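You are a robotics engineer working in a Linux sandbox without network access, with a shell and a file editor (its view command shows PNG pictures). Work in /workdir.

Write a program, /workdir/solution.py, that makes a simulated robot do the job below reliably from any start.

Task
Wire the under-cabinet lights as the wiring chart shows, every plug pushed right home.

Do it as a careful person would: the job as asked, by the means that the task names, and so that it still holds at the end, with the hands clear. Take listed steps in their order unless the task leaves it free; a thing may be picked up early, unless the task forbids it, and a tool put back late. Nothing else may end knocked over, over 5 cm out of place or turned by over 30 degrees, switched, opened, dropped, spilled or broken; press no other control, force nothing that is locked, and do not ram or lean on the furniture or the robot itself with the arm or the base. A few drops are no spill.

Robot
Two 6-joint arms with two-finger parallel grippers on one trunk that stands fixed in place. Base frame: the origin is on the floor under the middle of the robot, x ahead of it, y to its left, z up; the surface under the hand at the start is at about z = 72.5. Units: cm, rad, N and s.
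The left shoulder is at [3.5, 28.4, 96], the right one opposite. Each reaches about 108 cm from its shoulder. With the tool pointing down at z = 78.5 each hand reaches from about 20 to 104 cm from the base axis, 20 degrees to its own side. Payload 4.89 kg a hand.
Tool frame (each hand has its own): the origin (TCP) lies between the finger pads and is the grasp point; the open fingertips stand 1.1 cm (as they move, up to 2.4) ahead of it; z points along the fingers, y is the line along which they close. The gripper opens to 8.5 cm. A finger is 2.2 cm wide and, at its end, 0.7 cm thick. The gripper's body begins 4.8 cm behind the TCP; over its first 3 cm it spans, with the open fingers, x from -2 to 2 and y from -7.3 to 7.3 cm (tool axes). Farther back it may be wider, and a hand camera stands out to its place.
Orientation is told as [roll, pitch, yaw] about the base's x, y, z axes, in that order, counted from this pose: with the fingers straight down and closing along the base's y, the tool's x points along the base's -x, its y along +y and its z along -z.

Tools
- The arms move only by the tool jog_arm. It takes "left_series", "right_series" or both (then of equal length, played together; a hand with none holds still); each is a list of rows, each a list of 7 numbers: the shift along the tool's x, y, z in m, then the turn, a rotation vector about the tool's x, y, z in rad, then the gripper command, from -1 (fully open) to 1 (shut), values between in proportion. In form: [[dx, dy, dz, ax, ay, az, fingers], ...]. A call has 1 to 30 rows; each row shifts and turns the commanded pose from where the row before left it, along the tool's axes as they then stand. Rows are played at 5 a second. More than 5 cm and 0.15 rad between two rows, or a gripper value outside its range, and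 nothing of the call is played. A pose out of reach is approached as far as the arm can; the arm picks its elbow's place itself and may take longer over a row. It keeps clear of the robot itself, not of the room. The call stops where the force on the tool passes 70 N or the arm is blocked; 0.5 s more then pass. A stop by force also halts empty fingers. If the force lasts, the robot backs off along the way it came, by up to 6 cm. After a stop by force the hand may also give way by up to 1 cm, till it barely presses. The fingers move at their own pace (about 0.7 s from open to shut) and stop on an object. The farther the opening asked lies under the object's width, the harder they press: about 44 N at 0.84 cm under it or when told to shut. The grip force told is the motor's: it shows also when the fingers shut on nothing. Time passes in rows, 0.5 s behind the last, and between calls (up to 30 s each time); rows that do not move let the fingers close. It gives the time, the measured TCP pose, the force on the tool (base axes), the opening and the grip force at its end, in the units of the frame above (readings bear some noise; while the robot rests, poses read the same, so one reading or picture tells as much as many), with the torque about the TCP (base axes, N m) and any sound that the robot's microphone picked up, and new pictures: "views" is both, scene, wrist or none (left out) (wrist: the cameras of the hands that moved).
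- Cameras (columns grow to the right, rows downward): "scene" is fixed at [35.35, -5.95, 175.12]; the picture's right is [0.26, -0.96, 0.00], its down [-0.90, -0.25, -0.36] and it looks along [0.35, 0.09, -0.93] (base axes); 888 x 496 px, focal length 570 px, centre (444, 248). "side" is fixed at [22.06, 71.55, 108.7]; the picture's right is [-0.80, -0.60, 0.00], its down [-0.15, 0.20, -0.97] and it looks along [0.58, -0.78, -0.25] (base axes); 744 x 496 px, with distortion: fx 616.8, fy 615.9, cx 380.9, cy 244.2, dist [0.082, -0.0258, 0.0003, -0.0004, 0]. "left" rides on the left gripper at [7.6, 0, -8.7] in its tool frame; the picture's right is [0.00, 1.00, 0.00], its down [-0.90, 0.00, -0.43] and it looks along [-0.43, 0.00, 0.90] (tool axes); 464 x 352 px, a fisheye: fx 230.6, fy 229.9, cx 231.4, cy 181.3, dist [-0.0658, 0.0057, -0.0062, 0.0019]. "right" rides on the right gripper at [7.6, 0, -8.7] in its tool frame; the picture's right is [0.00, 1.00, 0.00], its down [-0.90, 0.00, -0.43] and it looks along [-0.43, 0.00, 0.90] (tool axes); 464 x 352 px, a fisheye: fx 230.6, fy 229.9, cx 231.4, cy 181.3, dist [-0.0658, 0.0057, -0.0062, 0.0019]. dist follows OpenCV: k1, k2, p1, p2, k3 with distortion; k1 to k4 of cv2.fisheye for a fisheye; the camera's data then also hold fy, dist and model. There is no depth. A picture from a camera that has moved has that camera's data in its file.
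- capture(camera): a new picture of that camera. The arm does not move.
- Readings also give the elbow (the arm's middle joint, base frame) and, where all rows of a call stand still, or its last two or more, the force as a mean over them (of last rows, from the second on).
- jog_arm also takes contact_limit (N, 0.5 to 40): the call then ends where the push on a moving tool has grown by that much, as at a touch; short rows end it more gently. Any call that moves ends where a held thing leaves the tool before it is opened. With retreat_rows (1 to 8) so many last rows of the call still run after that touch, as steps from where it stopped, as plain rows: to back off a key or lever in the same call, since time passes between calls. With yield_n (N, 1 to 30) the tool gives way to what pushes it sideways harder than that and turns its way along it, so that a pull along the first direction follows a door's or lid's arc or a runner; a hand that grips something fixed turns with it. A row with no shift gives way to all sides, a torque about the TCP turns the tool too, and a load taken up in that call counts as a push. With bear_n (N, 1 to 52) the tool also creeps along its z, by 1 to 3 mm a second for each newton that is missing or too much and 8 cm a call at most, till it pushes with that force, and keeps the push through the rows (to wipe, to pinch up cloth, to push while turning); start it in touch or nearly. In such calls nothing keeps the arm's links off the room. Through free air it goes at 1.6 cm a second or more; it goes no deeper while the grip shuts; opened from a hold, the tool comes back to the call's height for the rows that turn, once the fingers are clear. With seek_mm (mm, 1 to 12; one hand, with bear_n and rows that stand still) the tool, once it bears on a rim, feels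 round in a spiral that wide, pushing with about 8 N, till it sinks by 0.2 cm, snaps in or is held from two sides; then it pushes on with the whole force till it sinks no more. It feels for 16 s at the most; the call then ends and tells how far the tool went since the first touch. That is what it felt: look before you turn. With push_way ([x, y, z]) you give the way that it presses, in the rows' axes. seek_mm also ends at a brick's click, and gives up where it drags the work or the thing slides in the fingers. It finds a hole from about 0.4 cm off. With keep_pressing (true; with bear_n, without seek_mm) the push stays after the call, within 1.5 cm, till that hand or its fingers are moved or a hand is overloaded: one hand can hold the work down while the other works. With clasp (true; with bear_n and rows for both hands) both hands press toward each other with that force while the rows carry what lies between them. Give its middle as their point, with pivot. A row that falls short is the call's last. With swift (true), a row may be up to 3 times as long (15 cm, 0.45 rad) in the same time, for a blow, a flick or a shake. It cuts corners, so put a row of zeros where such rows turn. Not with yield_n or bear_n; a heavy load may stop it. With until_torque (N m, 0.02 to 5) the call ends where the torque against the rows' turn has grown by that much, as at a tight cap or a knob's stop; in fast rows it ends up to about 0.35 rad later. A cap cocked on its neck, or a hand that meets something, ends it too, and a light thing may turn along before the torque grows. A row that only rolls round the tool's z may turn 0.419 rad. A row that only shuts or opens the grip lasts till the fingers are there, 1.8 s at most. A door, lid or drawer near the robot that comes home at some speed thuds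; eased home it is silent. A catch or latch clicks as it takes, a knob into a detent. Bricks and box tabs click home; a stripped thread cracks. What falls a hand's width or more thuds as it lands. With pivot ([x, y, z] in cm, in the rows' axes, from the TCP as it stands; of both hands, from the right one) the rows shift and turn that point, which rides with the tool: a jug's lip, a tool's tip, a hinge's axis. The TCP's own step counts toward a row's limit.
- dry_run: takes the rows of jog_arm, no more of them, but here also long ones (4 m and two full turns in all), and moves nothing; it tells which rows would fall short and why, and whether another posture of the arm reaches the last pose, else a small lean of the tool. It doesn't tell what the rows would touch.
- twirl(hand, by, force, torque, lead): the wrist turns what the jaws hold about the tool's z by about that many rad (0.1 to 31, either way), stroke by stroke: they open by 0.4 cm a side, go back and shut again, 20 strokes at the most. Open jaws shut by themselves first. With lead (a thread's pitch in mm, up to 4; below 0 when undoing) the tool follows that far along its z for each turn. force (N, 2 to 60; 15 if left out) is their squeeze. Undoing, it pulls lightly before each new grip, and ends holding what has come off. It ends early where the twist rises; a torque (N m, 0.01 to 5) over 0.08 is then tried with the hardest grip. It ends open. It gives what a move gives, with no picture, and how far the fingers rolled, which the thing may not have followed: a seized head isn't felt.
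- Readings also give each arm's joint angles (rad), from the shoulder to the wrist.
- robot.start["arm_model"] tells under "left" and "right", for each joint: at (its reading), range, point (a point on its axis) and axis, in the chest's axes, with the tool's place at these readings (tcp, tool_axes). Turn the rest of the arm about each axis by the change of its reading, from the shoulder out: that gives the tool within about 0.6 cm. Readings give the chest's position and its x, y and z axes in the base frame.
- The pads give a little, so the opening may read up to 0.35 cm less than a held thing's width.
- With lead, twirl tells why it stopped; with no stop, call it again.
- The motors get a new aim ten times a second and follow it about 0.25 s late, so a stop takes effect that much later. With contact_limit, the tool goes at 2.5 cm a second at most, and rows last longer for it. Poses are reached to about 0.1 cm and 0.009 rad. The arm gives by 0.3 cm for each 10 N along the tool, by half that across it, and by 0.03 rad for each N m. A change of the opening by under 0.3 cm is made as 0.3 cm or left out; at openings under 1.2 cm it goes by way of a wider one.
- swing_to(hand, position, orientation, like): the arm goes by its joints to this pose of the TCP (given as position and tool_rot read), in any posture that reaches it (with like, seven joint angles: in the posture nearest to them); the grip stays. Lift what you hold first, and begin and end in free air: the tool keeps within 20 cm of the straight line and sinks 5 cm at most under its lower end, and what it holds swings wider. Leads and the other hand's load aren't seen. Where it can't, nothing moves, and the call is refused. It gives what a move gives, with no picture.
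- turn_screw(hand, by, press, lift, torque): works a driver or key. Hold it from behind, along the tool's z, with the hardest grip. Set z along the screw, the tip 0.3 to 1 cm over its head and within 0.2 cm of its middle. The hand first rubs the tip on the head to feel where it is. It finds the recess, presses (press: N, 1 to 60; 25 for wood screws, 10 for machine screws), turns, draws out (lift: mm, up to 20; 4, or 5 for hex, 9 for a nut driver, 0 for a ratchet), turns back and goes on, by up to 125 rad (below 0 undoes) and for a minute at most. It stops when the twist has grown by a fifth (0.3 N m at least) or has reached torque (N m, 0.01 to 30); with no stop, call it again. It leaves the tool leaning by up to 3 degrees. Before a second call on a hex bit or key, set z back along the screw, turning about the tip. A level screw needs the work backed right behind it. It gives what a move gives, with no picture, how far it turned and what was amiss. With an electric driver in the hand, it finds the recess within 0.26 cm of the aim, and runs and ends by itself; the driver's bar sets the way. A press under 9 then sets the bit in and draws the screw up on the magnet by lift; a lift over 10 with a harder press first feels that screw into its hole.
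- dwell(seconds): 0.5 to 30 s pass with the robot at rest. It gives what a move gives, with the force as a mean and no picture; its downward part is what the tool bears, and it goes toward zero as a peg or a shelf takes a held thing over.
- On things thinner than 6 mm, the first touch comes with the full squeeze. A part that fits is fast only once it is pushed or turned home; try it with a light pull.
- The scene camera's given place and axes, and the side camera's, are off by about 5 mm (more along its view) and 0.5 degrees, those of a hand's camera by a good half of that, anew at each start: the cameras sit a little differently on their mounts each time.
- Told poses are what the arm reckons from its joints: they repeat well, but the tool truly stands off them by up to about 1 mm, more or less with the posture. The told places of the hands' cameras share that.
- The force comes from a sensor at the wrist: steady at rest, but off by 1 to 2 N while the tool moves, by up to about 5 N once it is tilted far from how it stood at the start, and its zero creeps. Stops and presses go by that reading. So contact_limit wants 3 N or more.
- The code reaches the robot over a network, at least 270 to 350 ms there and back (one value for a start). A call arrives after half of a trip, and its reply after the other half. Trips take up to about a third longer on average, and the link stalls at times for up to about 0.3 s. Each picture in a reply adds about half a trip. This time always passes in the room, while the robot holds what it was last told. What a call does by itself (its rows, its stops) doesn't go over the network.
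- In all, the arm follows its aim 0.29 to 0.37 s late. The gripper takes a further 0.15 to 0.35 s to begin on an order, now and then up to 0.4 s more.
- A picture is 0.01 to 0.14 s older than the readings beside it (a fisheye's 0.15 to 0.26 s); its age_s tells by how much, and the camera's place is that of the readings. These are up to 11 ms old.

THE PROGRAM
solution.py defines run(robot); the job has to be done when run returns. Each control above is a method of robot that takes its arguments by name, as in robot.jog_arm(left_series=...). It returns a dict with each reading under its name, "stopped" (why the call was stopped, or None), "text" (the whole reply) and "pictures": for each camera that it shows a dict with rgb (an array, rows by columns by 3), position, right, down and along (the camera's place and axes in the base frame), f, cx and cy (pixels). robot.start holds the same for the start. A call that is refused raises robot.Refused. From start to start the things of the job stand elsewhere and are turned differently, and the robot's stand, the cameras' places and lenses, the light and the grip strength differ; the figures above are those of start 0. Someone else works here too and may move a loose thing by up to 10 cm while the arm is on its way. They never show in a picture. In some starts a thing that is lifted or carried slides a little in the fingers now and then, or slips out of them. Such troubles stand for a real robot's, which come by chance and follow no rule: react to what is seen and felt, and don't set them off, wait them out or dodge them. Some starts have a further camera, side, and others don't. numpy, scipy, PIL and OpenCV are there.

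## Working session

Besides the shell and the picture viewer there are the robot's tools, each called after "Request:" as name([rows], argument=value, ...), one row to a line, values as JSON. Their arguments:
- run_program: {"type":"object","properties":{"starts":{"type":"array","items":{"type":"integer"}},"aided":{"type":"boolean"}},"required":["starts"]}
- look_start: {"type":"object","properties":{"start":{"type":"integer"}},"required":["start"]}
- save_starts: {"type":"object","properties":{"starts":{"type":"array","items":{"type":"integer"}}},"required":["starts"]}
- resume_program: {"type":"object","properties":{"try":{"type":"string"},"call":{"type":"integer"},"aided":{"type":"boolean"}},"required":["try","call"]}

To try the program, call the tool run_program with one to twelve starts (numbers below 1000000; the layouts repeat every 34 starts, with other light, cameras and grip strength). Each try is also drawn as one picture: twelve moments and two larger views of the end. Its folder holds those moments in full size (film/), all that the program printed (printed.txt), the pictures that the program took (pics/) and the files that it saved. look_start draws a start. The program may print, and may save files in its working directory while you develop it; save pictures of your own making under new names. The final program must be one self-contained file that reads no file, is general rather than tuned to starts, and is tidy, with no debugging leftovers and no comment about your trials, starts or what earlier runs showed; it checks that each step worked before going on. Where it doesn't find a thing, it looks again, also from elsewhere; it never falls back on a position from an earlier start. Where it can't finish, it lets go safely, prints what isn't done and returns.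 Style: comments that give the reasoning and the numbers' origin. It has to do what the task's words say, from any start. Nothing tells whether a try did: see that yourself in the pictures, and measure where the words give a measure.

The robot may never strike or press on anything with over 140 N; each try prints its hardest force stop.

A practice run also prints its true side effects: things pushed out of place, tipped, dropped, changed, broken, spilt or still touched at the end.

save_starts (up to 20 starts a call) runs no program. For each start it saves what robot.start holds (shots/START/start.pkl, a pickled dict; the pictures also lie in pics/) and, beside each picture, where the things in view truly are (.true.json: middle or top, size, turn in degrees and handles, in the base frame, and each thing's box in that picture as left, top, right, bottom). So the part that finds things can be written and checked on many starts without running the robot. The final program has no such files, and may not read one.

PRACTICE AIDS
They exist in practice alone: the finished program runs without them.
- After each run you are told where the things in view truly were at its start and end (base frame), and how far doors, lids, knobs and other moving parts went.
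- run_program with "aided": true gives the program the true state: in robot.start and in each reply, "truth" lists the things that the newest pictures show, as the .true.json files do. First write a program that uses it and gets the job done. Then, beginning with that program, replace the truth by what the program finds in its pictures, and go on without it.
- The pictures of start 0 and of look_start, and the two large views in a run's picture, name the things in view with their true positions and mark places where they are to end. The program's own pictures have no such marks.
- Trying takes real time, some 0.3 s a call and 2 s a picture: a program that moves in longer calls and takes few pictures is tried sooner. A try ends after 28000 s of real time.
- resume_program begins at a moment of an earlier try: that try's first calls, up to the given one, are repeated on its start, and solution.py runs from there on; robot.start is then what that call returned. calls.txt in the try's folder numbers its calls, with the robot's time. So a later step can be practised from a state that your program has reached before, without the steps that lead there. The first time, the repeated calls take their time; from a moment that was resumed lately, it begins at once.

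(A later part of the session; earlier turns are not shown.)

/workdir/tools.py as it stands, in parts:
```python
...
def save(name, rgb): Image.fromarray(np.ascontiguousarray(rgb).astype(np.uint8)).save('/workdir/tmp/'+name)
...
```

Request:
run_program(starts=[5001,5004,5007,5010,5013,5016,5019,5022,5025,5028,5031,5034], aided=false)

```text
start 5001: the program ran to its end; ended at 842 s after 339 calls; force stops 0; side effects: none; picture: runs/022_start5001/film.png
truly, at the start (base frame, cm): black lead middle [59.1, 7.5, 72.9]; black plug middle [67.8, 11.1, 73.1], turned -86.0 degrees; black plug middle [68.2, 5.0, 73.1], turned -88.0 degrees; red lead middle [66.6, 5.3, 72.7]; red plug middle [75.8, 7.9, 73.1], turned -93.0 degrees; red plug middle [75.5, 1.9, 73.1], turned -93.0 degrees; white lead middle [66.3, -9.5, 72.7]; white plug middle [77.8, -6.5, 73.1], turned -100.0 degrees; white plug middle [76.0, -16.4, 73.1], turned -100.0 degrees; white lead middle [60.3, -15.0, 72.8]; white plug middle [71.8, -12.0, 73.1], turned -100.0 degrees; white plug middle [70.0, -21.8, 73.1], turned -100.0 degrees; white lead middle [64.2, -33.3, 72.7]; white plug middle [74.0, -26.5, 73.1], turned -80.0 degrees; white plug middle [75.7, -36.4, 73.1], turned -80.0 degrees
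truly, at the end (base frame, cm): black lead middle [73.1, 10.7, 74.2]; black plug middle [81.7, 14.1, 75.7], turned -90.0 degrees; black plug middle [81.7, 6.5, 75.7], turned -90.0 degrees; red lead middle [72.8, -1.1, 74.2]; red plug middle [81.7, 2.5, 75.7], turned -90.0 degrees; red plug middle [81.7, -4.7, 75.7], turned -90.0 degrees; white lead middle [71.6, -17.7, 74.0]; white plug middle [81.7, -8.9, 75.7], turned -90.0 degrees; white plug middle [81.7, -26.5, 75.7], turned -90.0 degrees; white lead middle [72.5, -24.1, 74.0]; white plug middle [81.7, -12.5, 75.7], turned -90.0 degrees; white plug middle [81.7, -36.0, 75.7], turned -91.0 degrees; white lead middle [74.3, -30.8, 74.0]; white plug middle [81.7, -16.1, 75.7], turned -90.0 degrees; white plug middle [81.7, -45.5, 75.7], turned -91.0 degrees; wiring chart middle [110.9, -12.2, 85.8], turned -81.0 degrees
All five leads are plugged in as the chart shows.

start 5004: the program ran to its end; ended at 608 s after 253 calls; force stops 0; side effects: none; picture: runs/022_start5004/film.png
truly, at the start (base frame, cm): black lead middle [67.7, 19.6, 72.8]; black plug middle [73.9, 26.6, 73.1], turned -60.0 degrees; black plug middle [76.9, 21.4, 73.1], turned -60.0 degrees; red lead middle [61.4, 4.0, 72.7]; red plug middle [69.2, 9.5, 73.1], turned -73.0 degrees; red plug middle [71.0, 3.8, 73.1], turned -73.0 degrees; white lead middle [64.8, -13.8, 72.7]; white plug middle [75.4, -8.4, 73.1], turned -88.0 degrees; white plug middle [75.8, -18.4, 73.1], turned -88.0 degrees; white lead middle [58.8, -10.5, 72.8]; white plug middle [69.3, -5.6, 73.1], turned -88.0 degrees; white plug middle [69.8, -15.0, 73.1], turned -92.0 degrees; white lead middle [62.2, -31.1, 72.7]; white plug middle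 [70.1, -22.3, 73.1], turned -67.0 degrees; white plug middle [74.1, -31.5, 73.1], turned -67.0 degrees
truly, at the end (base frame, cm): black lead middle [73.1, 15.3, 74.1]; black plug middle [81.7, 19.1, 75.7], turned -90.0 degrees; black plug middle [81.7, 11.5, 75.7], turned -90.0 degrees; red lead middle [72.8, 3.8, 74.2]; red plug middle [81.7, 7.5, 75.7], turned -90.0 degrees; red plug middle [81.7, 0.3, 75.7], turned -90.0 degrees; white lead middle [72.6, -18.9, 73.9]; white plug middle [81.7, -7.5, 75.7], turned -90.0 degrees; white plug middle [81.7, -31.0, 75.7], turned -90.0 degrees; white lead middle [71.6, -12.5, 74.0]; white plug middle [81.7, -3.9, 75.7], turned -90.0 degrees; white plug middle [81.7, -21.5, 75.7], turned -90.0 degrees; white lead middle [74.2, -25.9, 74.4]; white plug middle [81.7, -11.1, 75.7], turned -90.0 degrees; white plug middle [81.7, -40.5, 75.7], turned -90.0 degrees; wiring chart middle [111.0, 2.0, 85.8], turned -97.0 degrees
All five leads are plugged in as the chart shows.

start 5007: the program ran to its end; ended at 653 s after 273 calls; force stops 0; side effects: none; picture: runs/022_start5007/film.png
truly, at the start (base frame, cm): black lead middle [65.2, 38.1, 72.8]; black plug middle [74.5, 38.0, 73.1], turned -110.0 degrees; black plug middle [72.5, 32.3, 73.1], turned -110.0 degrees; red lead middle [72.6, 27.0, 72.7]; red plug middle [81.8, 29.7, 73.1], turned -92.0 degrees; red plug middle [81.6, 23.7, 73.1], turned -92.0 degrees; white lead middle [65.8, 7.9, 72.7]; white plug middle [75.8, 14.3, 73.1], turned -83.0 degrees; white plug middle [77.1, 4.4, 73.1], turned -83.0 degrees; white lead middle [64.1, -4.0, 72.7]; white plug middle [75.5, -0.6, 73.1], turned -98.0 degrees; white plug middle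 [74.1, -10.5, 73.1], turned -98.0 degrees; white lead middle [69.4, -22.5, 72.7]; white plug middle [80.1, -17.4, 73.1], turned -89.0 degrees; white plug middle [80.2, -27.4, 73.1], turned -89.0 degrees
truly, at the end (base frame, cm): black lead middle [78.1, 30.2, 74.2]; black plug middle [86.7, 34.1, 75.7], turned -90.0 degrees; black plug middle [86.7, 26.5, 75.7], turned -90.0 degrees; red lead middle [77.8, 18.8, 74.2]; red plug middle [86.7, 22.5, 75.7], turned -90.0 degrees; red plug middle [86.7, 15.3, 75.7], turned -90.0 degrees; white lead middle [76.6, 2.3, 74.0]; white plug middle [86.7, 11.1, 75.7], turned -90.0 degrees; white plug middle [86.7, -6.5, 75.7], turned -90.0 degrees; white lead middle [77.5, -4.3, 73.9]; white plug middle [86.7, 7.5, 75.7], turned -90.0 degrees; white plug middle [86.7, -16.0, 75.7], turned -90.0 degrees; white lead middle [79.1, -10.9, 74.6]; white plug middle [86.7, 3.9, 75.7], turned -90.0 degrees; white plug middle [86.7, -25.5, 75.7], turned -91.0 degrees; wiring chart middle [116.0, 8.5, 85.8], turned -97.0 degrees
All five leads are plugged in as the chart shows.

start 5010: the program ran to its end; ended at 612 s after 252 calls; force stops 0; side effects: none; picture: runs/022_start5010/film.png
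truly, at the start (base frame, cm): black lead middle [74.5, 15.7, 72.8]; black plug middle [79.5, 23.6, 73.1], turned -51.0 degrees; black plug middle [83.3, 18.9, 73.1], turned -51.0 degrees; red lead middle [62.6, 1.1, 72.9]; red plug middle [71.9, 3.6, 73.1], turned -93.0 degrees; red plug middle [71.5, -2.4, 73.2], turned -92.0 degrees; white lead middle [71.4, 1.9, 72.7]; white plug middle [83.1, 3.7, 73.1], turned -106.0 degrees; white plug middle [80.3, -5.9, 73.1], turned -106.0 degrees; white lead middle [71.7, -16.9, 72.7]; white plug middle [83.4, -15.2, 73.1], turned -107.0 degrees; white plug middle [80.5, -24.8, 73.1], turned -107.0 degrees; white lead middle [69.0, -42.5, 72.7]; white plug middle [76.0, -33.0, 73.1], turned -61.0 degrees; white plug middle [80.8, -41.8, 73.1], turned -61.0 degrees
truly, at the end (base frame, cm): black lead middle [78.1, 15.2, 74.2]; black plug middle [86.7, 19.1, 75.7], turned -90.0 degrees; black plug middle [86.7, 11.5, 75.7], turned -90.0 degrees; red lead middle [79.7, 5.7, 74.5]; red plug middle [86.7, 7.5, 75.7], turned -90.0 degrees; red plug middle [86.7, 0.3, 75.7], turned -91.0 degrees; white lead middle [76.6, -12.5, 74.0]; white plug middle [86.7, -3.9, 75.7], turned -90.0 degrees; white plug middle [86.7, -21.5, 75.7], turned -90.0 degrees; white lead middle [78.2, -20.8, 74.0]; white plug middle [86.7, -7.5, 75.7], turned -90.0 degrees; white plug middle [86.7, -31.0, 75.7], turned -90.0 degrees; white lead middle [79.3, -25.3, 74.4]; white plug middle [86.7, -11.1, 75.7], turned -89.0 degrees; white plug middle [86.7, -40.5, 75.7], turned -91.0 degrees; wiring chart middle [114.3, -15.6, 85.8], turned -85.0 degrees
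All five leads are plugged in as the chart shows.

start 5013: the program ran to its end; ended at 590 s after 252 calls; force stops 0; side effects: none; picture: runs/022_start5013/film.png
truly, at the start (base frame, cm): black lead middle [61.5, 30.0, 72.8]; black plug middle [68.4, 36.4, 73.1], turned -66.0 degrees; black plug middle [70.8, 30.9, 73.1], turned -66.0 degrees; red lead middle [68.9, 22.9, 72.7]; red plug middle [78.4, 24.2, 73.1], turned -100.0 degrees; red plug middle [77.3, 18.3, 73.1], turned -100.0 degrees; white lead middle [65.0, -4.1, 72.8]; white plug middle [72.4, 4.4, 73.1], turned -68.0 degrees; white plug middle [77.6, -4.4, 73.1], turned -73.0 degrees; white lead middle [64.5, -5.4, 72.7]; white plug middle [75.2, 0.1, 73.1], turned -85.0 degrees; white plug middle [75.4, -9.9, 73.1], turned -88.0 degrees; white lead middle [66.5, -26.6, 72.7]; white plug middle [72.8, -16.5, 73.1], turned -57.0 degrees; white plug middle [78.2, -24.9, 73.1], turned -57.0 degrees
truly, at the end (base frame, cm): black lead middle [73.1, 30.2, 74.2]; black plug middle [81.7, 34.1, 75.7], turned -90.0 degrees; black plug middle [81.7, 26.5, 75.7], turned -90.0 degrees; red lead middle [72.8, 18.9, 74.2]; red plug middle [81.7, 22.5, 75.7], turned -90.0 degrees; red plug middle [81.7, 15.3, 75.7], turned -90.0 degrees; white lead middle [71.6, 2.3, 74.0]; white plug middle [81.7, 11.1, 75.7], turned -90.0 degrees; white plug middle [81.7, -6.5, 75.7], turned -90.0 degrees; white lead middle [72.5, -4.4, 73.9]; white plug middle [81.7, 7.5, 75.7], turned -90.0 degrees; white plug middle [81.7, -16.0, 75.7], turned -90.0 degrees; white lead middle [74.3, -10.9, 74.7]; white plug middle [81.7, 3.9, 75.7], turned -90.0 degrees; white plug middle [81.7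, -25.5, 75.7], turned -90.0 degrees; wiring chart middle [108.2, -3.1, 85.8], turned -93.0 degrees
All five leads are plugged in as the chart shows.

start 5016: the program ran to its end; ended at 876 s after 380 calls; force stops 0; side effects: none; picture: runs/022_start5016/film.png
truly, at the start (base frame, cm): black lead middle [66.3, 27.0, 72.8]; black plug middle [75.6, 27.8, 73.1], turned -104.0 degrees; black plug middle [74.2, 21.9, 73.1], turned -104.0 degrees; red lead middle [69.7, 9.5, 72.7]; red plug middle [79.1, 11.4, 73.1], turned -97.0 degrees; red plug middle [78.4, 5.5, 73.1], turned -97.0 degrees; white lead middle [63.5, -1.9, 72.7]; white plug middle [75.3, -1.4, 73.1], turned -112.0 degrees; white plug middle [71.6, -10.6, 73.1], turned -112.0 degrees; white lead middle [67.1, -17.0, 72.8]; white plug middle [78.5, -13.4, 73.1], turned -98.0 degrees; white plug middle [77.1, -23.4, 73.1], turned -98.0 degrees; white lead middle [58.1, -21.9, 72.7]; white plug middle [69.7, -19.4, 73.1], turned -104.0 degrees; white plug middle [67.6, -29.1, 73.1], turned -103.0 degrees
truly, at the end (base frame, cm): black lead middle [73.1, 15.2, 74.1]; black plug middle [81.7, 19.1, 75.7], turned -90.0 degrees; black plug middle [81.7, 11.5, 75.7], turned -90.0 degrees; red lead middle [72.8, 3.9, 74.2]; red plug middle [81.7, 7.5, 75.7], turned -90.0 degrees; red plug middle [81.7, 0.3, 75.7], turned -90.0 degrees; white lead middle [71.6, -12.6, 74.0]; white plug middle [81.7, -3.9, 75.7], turned -90.0 degrees; white plug middle [81.7, -21.5, 75.7], turned -90.0 degrees; white lead middle [72.6, -19.3, 74.0]; white plug middle [81.7, -7.5, 75.7], turned -90.0 degrees; white plug middle [81.7, -31.0, 75.7], turned -90.0 degrees; white lead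 middle [74.1, -25.8, 74.2]; white plug middle [81.7, -11.2, 75.7], turned -89.0 degrees; white plug middle [81.6, -40.5, 75.7], turned -91.0 degrees; wiring chart middle [108.2, -12.5, 85.8], turned -96.0 degrees
Trying again: the plug is not where it was.
Trying again: the fingers did not close on it alone.
All five leads are plugged in as the chart shows.

start 5019: the program ran to its end; ended at 657 s after 274 calls; force stops 0; side effects: none; picture: runs/022_start5019/film.png
truly, at the start (base frame, cm): black lead middle [64.8, 25.5, 72.8]; black plug middle [71.7, 31.8, 73.1], turned -66.0 degrees; black plug middle [74.1, 26.3, 73.1], turned -66.0 degrees; red lead middle [59.0, 14.5, 72.7]; red plug middle [68.4, 12.7, 73.1], turned -120.0 degrees; red plug middle [65.5, 7.5, 73.1], turned -120.0 degrees; white lead middle [65.3, 8.2, 72.9]; white plug middle [74.8, 14.3, 73.1], turned -79.0 degrees; white plug middle [76.7, 4.5, 73.1], turned -79.0 degrees; white lead middle [62.0, -9.4, 72.7]; white plug middle [71.5, -2.3, 73.1], turned -78.0 degrees; white plug middle [73.6, -12.1, 73.1], turned -78.0 degrees; white lead middle [61.0, -31.8, 72.7]; white plug middle [70.8, -25.1, 73.1], turned -81.0 degrees; white plug middle [72.4, -35.0, 73.1], turned -81.0 degrees
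truly, at the end (base frame, cm): black lead middle [73.1, 20.2, 74.2]; black plug middle [81.7, 24.1, 75.7], turned -90.0 degrees; black plug middle [81.7, 16.5, 75.7], turned -90.0 degrees; red lead middle [72.8, 8.8, 74.2]; red plug middle [81.7, 12.5, 75.7], turned -90.0 degrees; red plug middle [81.7, 5.3, 75.7], turned -90.0 degrees; white lead middle [72.2, -8.9, 73.9]; white plug middle [81.7, 1.1, 75.7], turned -90.0 degrees; white plug middle [81.7, -16.5, 75.7], turned -90.0 degrees; white lead middle [73.1, -12.6, 74.2]; white plug middle [81.7, -2.5, 75.7], turned -90.0 degrees; white plug middle [81.7, -26.0, 75.7], turned -90.0 degrees; white lead middle [74.2, -20.8, 74.2]; white plug middle [81.7, -6.1, 75.7], turned -89.0 degrees; white plug middle [81.7, -35.5, 75.7], turned -90.0 degrees; wiring chart middle [109.0, -13.4, 85.8], turned -84.0 degrees
All five leads are plugged in as the chart shows.

start 5022: the program ran to its end; ended at 604 s after 249 calls; force stops 0; side effects: none; picture: runs/022_start5022/film.png
truly, at the start (base frame, cm): black lead middle [71.9, 33.3, 72.8]; black plug middle [79.9, 38.2, 73.1], turned -78.0 degrees; black plug middle [81.2, 32.3, 73.1], turned -78.0 degrees; red lead middle [67.5, 16.9, 72.7]; red plug middle [74.9, 23.1, 73.1], turned -69.0 degrees; red plug middle [77.1, 17.5, 73.1], turned -69.0 degrees; white lead middle [67.7, -7.3, 72.8]; white plug middle [77.5, -0.7, 73.1], turned -81.0 degrees; white plug middle [79.2, -10.5, 73.1], turned -81.0 degrees; white lead middle [72.1, -1.1, 72.7]; white plug middle [82.0, 5.5, 73.1], turned -81.0 degrees; white plug middle [83.6, -4.4, 73.1], turned -81.0 degrees; white lead middle [71.7, -19.5, 72.7]; white plug middle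 [83.2, -16.7, 73.1], turned -101.0 degrees; white plug middle [81.2, -26.5, 73.1], turned -101.0 degrees
truly, at the end (base frame, cm): black lead middle [78.1, 25.2, 74.2]; black plug middle [86.7, 29.1, 75.7], turned -90.0 degrees; black plug middle [86.7, 21.5, 75.7], turned -90.0 degrees; red lead middle [77.8, 13.8, 74.2]; red plug middle [86.7, 17.5, 75.7], turned -90.0 degrees; red plug middle [86.7, 10.3, 75.7], turned -90.0 degrees; white lead middle [77.5, -9.3, 74.1]; white plug middle [86.7, 2.4, 75.7], turned -89.0 degrees; white plug middle [86.7, -21.0, 75.7], turned -90.0 degrees; white lead middle [76.6, -2.5, 73.9]; white plug middle [86.7, 6.1, 75.7], turned -90.0 degrees; white plug middle [86.7, -11.5, 75.7], turned -90.0 degrees; white lead middle [79.2, -15.9, 74.3]; white plug middle [86.7, -1.2, 75.7], turned -89.0 degrees; white plug middle [86.7, -30.5, 75.7], turned -91.0 degrees; wiring chart middle [116.3, 0.9, 85.8], turned -97.0 degrees
All five leads are plugged in as the chart shows.

start 5025: the program ran to its end; ended at 621 s after 250 calls; force stops 0; side effects: none; picture: runs/022_start5025/film.png
truly, at the start (base frame, cm): black lead middle [66.6, 15.6, 72.8]; black plug middle [74.4, 20.9, 73.1], turned -74.0 degrees; black plug middle [76.0, 15.2, 73.1], turned -74.0 degrees; red lead middle [63.0, 6.9, 72.7]; red plug middle [72.6, 6.8, 73.1], turned -109.0 degrees; red plug middle [70.6, 1.1, 73.1], turned -109.0 degrees; white lead middle [64.7, -16.2, 72.7]; white plug middle [76.5, -15.1, 73.1], turned -110.0 degrees; white plug middle [73.2, -24.5, 73.1], turned -110.0 degrees; white lead middle [64.6, -16.5, 73.0]; white plug middle [74.3, -10.7, 73.1], turned -80.0 degrees; white plug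 middle [76.0, -20.5, 73.1], turned -80.0 degrees; white lead middle [53.6, -22.7, 72.4]; white plug middle [65.4, -23.7, 73.1], turned -119.0 degrees; white plug middle [60.6, -32.3, 73.1], turned -119.0 degrees
truly, at the end (base frame, cm): black lead middle [73.1, 10.2, 74.2]; black plug middle [81.7, 14.1, 75.7], turned -90.0 degrees; black plug middle [81.7, 6.5, 75.7], turned -90.0 degrees; red lead middle [72.8, -1.2, 74.2]; red plug middle [81.7, 2.5, 75.7], turned -90.0 degrees; red plug middle [81.7, -4.7, 75.7], turned -90.0 degrees; white lead middle [72.5, -24.2, 73.9]; white plug middle [81.7, -12.5, 75.7], turned -90.0 degrees; white plug middle [81.7, -36.0, 75.7], turned -90.0 degrees; white lead middle [71.7, -17.0, 74.0]; white plug middle [81.7, -8.9, 75.7], turned -90.0 degrees; white plug middle [81.7, -26.5, 75.7], turned -90.0 degrees; white lead middle [74.1, -30.7, 74.6]; white plug middle [81.7, -16.1, 75.7], turned -90.0 degrees; white plug middle [81.7, -45.5, 75.7], turned -91.0 degrees; wiring chart middle [109.9, -10.7, 85.8], turned -98.0 degrees
All five leads are plugged in as the chart shows.

start 5028: the program ran to its end; ended at 652 s after 270 calls; force stops 0; side effects: none; picture: runs/022_start5028/film.png
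truly, at the start (base frame, cm): black lead middle [65.4, 35.7, 72.8]; black plug middle [74.8, 36.0, 73.1], turned -107.0 degrees; black plug middle [73.0, 30.2, 73.1], turned -107.0 degrees; red lead middle [67.3, 18.0, 72.7]; red plug middle [76.5, 20.7, 73.1], turned -92.0 degrees; red plug middle [76.3, 14.7, 73.1], turned -92.0 degrees; white lead middle [63.5, 1.4, 72.8]; white plug middle [72.7, 8.8, 73.1], turned -76.0 degrees; white plug middle [75.1, -1.0, 73.1], turned -76.0 degrees; white lead middle [61.7, -1.8, 72.7]; white plug middle [72.7, 2.6, 73.1], turned -93.0 degrees; white plug middle [72.1, -7.4, 73.1], turned -93.0 degrees; white lead middle [65.6, -25.2, 72.7]; white plug middle [75.0, -18.0, 73.1], turned -77.0 degrees; white plug middle [77.2, -27.7, 73.1], turned -77.0 degrees
truly, at the end (base frame, cm): black lead middle [73.1, 25.8, 74.1]; black plug middle [81.7, 29.1, 75.7], turned -90.0 degrees; black plug middle [81.7, 21.5, 75.7], turned -90.0 degrees; red lead middle [72.8, 13.9, 74.2]; red plug middle [81.7, 17.5, 75.7], turned -90.0 degrees; red plug middle [81.7, 10.3, 75.7], turned -90.0 degrees; white lead middle [71.6, -3.1, 74.0]; white plug middle [81.7, 6.1, 75.7], turned -90.0 degrees; white plug middle [81.7, -11.5, 75.7], turned -90.0 degrees; white lead middle [72.5, -9.2, 74.0]; white plug middle [81.7, 2.5, 75.7], turned -90.0 degrees; white plug middle [81.7, -21.0, 75.7], turned -90.0 degrees; white lead middle [74.3, -15.9, 74.0]; white plug middle [81.7, -1.1, 75.7], turned -90.0 degrees; white plug middle [81.7, -30.5, 75.7], turned -90.0 degrees; wiring chart middle [107.5, -2.6, 85.8], turned -88.0 degrees
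All five leads are plugged in as the chart shows.

start 5031: the program ran to its end; ended at 610 s after 257 calls; force stops 0; side effects: none; picture: runs/022_start5031/film.png
truly, at the start (base frame, cm): black lead middle [65.2, 5.6, 72.9]; black plug middle [73.9, 9.1, 73.1], turned -87.0 degrees; black plug middle [74.2, 3.0, 73.2], turned -87.0 degrees; red lead middle [73.3, 2.5, 72.7]; red plug middle [82.5, 5.2, 73.1], turned -92.0 degrees; red plug middle [82.3, -0.8, 73.1], turned -92.0 degrees; white lead middle [68.1, -8.4, 72.8]; white plug middle [80.1, -5.9, 73.1], turned -97.0 degrees; white plug middle [77.0, -15.6, 73.1], turned -102.0 degrees; white lead middle [67.8, -19.1, 72.7]; white plug middle [79.5, -20.9, 73.1], turned -119.0 degrees; white plug middle [74.1, -29.2, 73.1], turned -123.0 degrees; white lead middle [65.3, -40.0, 72.7]; white plug middle [76.0, -34.8, 73.1], turned -89.0 degrees; white plug middle [76.2, -44.8, 73.1], turned -89.0 degrees
truly, at the end (base frame, cm): black lead middle [78.1, 10.3, 74.2]; black plug middle [86.7, 14.1, 75.7], turned -90.0 degrees; black plug middle [86.7, 6.5, 75.8], turned -91.0 degrees; red lead middle [77.7, -1.0, 74.2]; red plug middle [86.7, 2.5, 75.7], turned -90.0 degrees; red plug middle [86.6, -4.7, 75.7], turned -90.0 degrees; white lead middle [76.6, -17.7, 74.0]; white plug middle [86.7, -8.9, 75.7], turned -90.0 degrees; white plug middle [86.7, -26.5, 75.7], turned -90.0 degrees; white lead middle [77.5, -24.2, 74.0]; white plug middle [86.7, -12.5, 75.7], turned -90.0 degrees; white plug middle [86.7, -36.0, 75.7], turned -90.0 degrees; white lead middle [79.1, -30.8, 74.6]; white plug middle [86.7, -16.1, 75.7], turned -90.0 degrees; white plug middle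 [86.7, -45.5, 75.7], turned -90.0 degrees; wiring chart middle [114.8, -7.1, 85.8], turned -97.0 degrees
All five leads are plugged in as the chart shows.

start 5034: the program ran to its end; ended at 624 s after 272 calls; force stops 0; side effects: none; picture: runs/022_start5034/film.png
truly, at the start (base frame, cm): black lead middle [68.5, 22.1, 72.8]; black plug middle [77.8, 23.1, 73.1], turned -103.0 degrees; black plug middle [76.4, 17.3, 73.1], turned -103.0 degrees; red lead middle [66.6, 12.3, 72.7]; red plug middle [76.2, 12.3, 73.1], turned -108.0 degrees; red plug middle [74.3, 6.6, 73.1], turned -108.0 degrees; white lead middle [61.0, -4.4, 72.7]; white plug middle [72.1, -0.2, 73.1], turned -94.0 degrees; white plug middle [71.4, -10.2, 73.1], turned -94.0 degrees; white lead middle [61.7, -23.5, 72.7]; white plug middle [70.8, -16.0, 73.1], turned -76.0 degrees; white plug middle [73.3, -25.6, 73.1], turned -76.0 degrees; white lead middle [61.8, -24.9, 72.8]; white plug middle [73.4, -19.7, 73.1], turned -89.0 degrees; white plug middle [71.8, -30.1, 73.1], turned -87.0 degrees
truly, at the end (base frame, cm): black lead middle [73.0, 15.2, 74.2]; black plug middle [81.7, 19.1, 75.7], turned -90.0 degrees; black plug middle [81.7, 11.5, 75.7], turned -90.0 degrees; red lead middle [72.8, 3.9, 74.2]; red plug middle [81.7, 7.5, 75.7], turned -90.0 degrees; red plug middle [81.7, 0.3, 75.7], turned -90.0 degrees; white lead middle [71.6, -12.7, 74.0]; white plug middle [81.7, -3.9, 75.7], turned -90.0 degrees; white plug middle [81.7, -21.5, 75.7], turned -90.0 degrees; white lead middle [72.5, -19.3, 73.9]; white plug middle [81.7, -7.5, 75.7], turned -90.0 degrees; white plug middle [81.7, -31.0, 75.7], turned -90.0 degrees; white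 lead middle [74.2, -25.8, 74.4]; white plug middle [81.7, -11.1, 75.7], turned -90.0 degrees; white plug middle [81.7, -40.5, 75.7], turned -90.0 degrees; wiring chart middle [108.1, -3.4, 85.8], turned -85.0 degrees
All five leads are plugged in as the chart shows.
```

```bash
cd /workdir && ls runs/022_start5010 runs/022_start5010/film; python -c "
from PIL import Image
for s in (5016,5010):
    im=Image.open(f'runs/022_start{s}/film.png'); print(im.size)"
```

```text
runs/022_start5010:
calls.txt
film
film.png
pics
printed.txt
solution.py

runs/022_start5010/film:
00_0s.png
01_36s.png
02_63s.png
03_93s.png
04_122s.png
05_163s.png
06_197s.png
07_249s.png
08_322s.png
09_408s.png
10_508s.png
11_612s.png
(1280, 1000)
(1280, 1000)
```

View /workdir/runs/022_start5016/film.png

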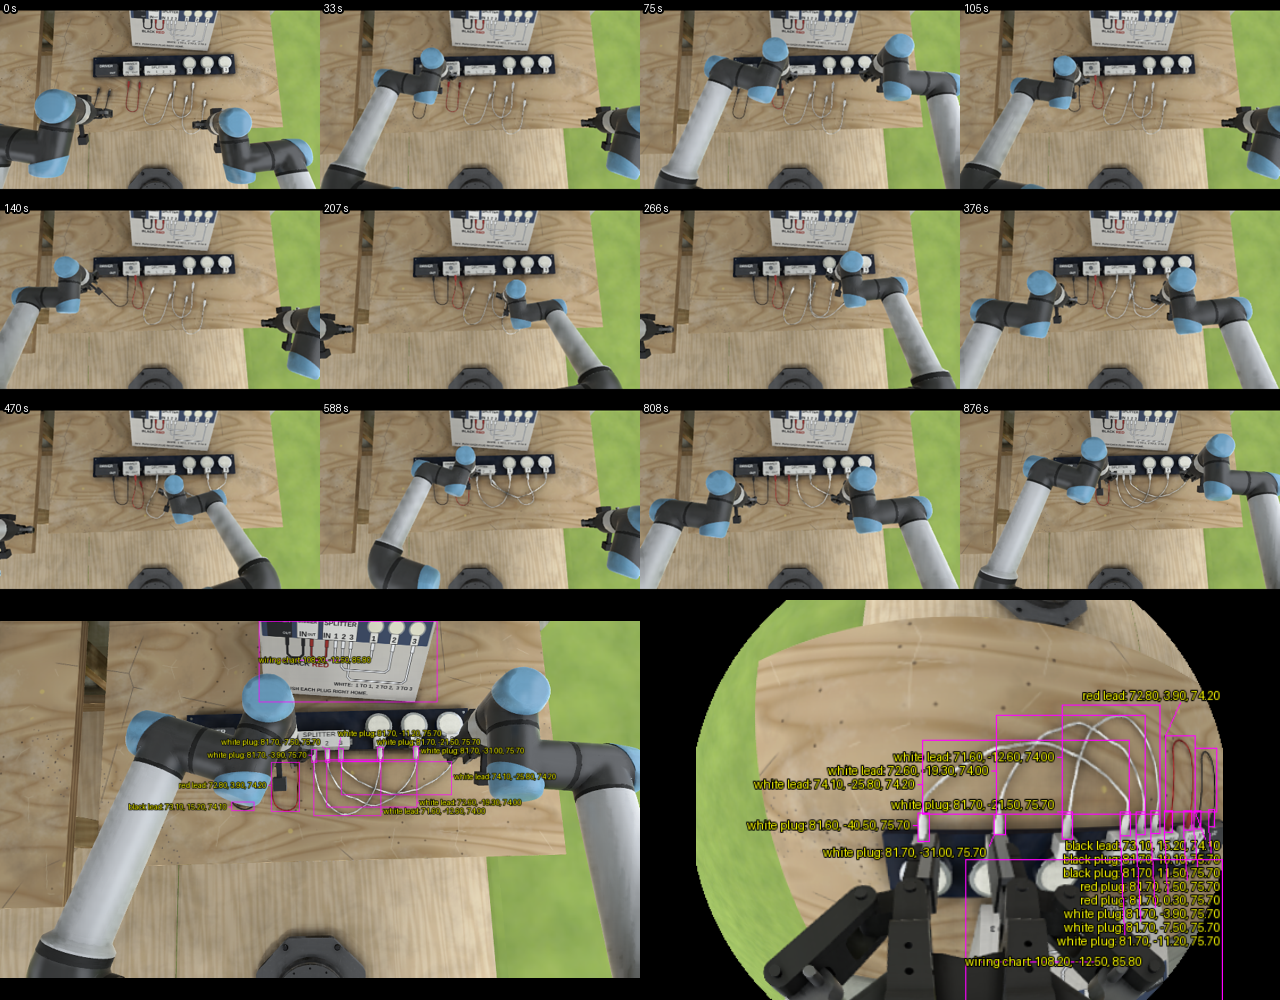

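```bash
cd /workdir && ls runs/022_start5010/pics | tail -8; python - <<'E'
import glob
from PIL import Image
fs=sorted(glob.glob('/workdir/runs/022_start5010/pics/*left.png'))[-2:]
ims=[Image.open(f).rotate(180) for f in fs]
W=Image.new('RGB',(sum(i.width for i in ims),ims[0].height))
for k,i in enumerate(ims): W.paste(i,(k*i.width,0))
W.resize((W.width*3//2,W.height*3//2)).save('/workdir/tmp/a.png')
E
```

```text
290_left.json
290_left.png
291_right.json
291_right.png
293_left.json
293_left.png
294_right.json
294_right.png
```

View /workdir/tmp/a.png

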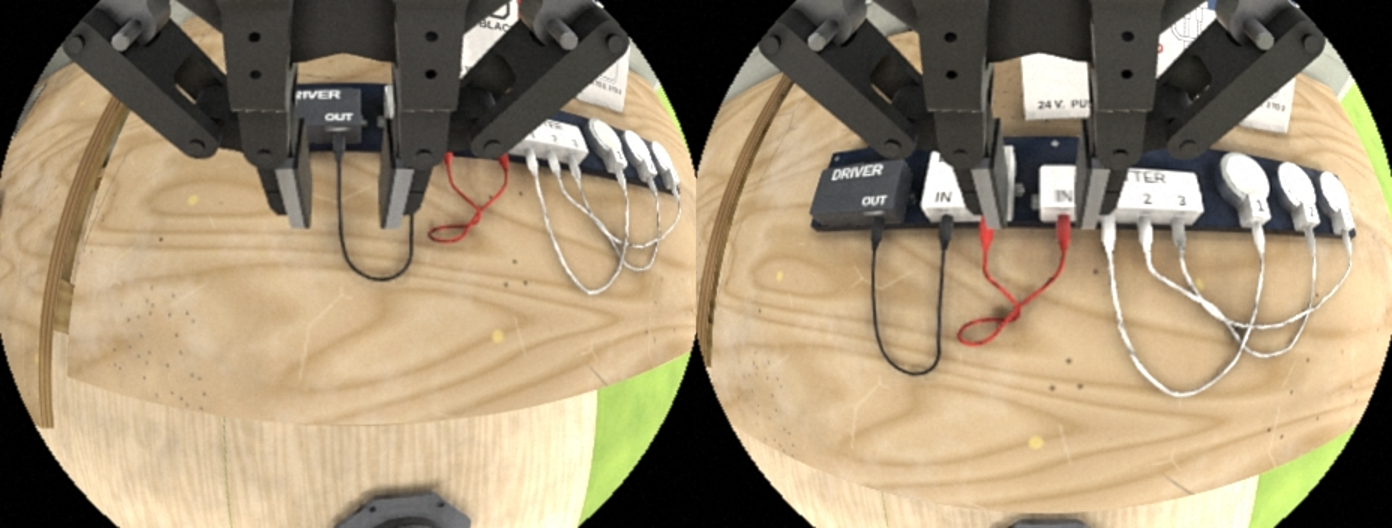

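```bash
cd /workdir && md5sum solution.py; python -c "
print([34*(2100+977*i)+l for i,l in enumerate((0,1,4,5,7,10,13,25,26,28,29,32))])"
```

```text
2b04033c6f7b42e28f60b93b493c7b24  solution.py
[71400, 104619, 137840, 171059, 204279, 237500, 270721, 303951, 337170, 370390, 403609, 436830]
```

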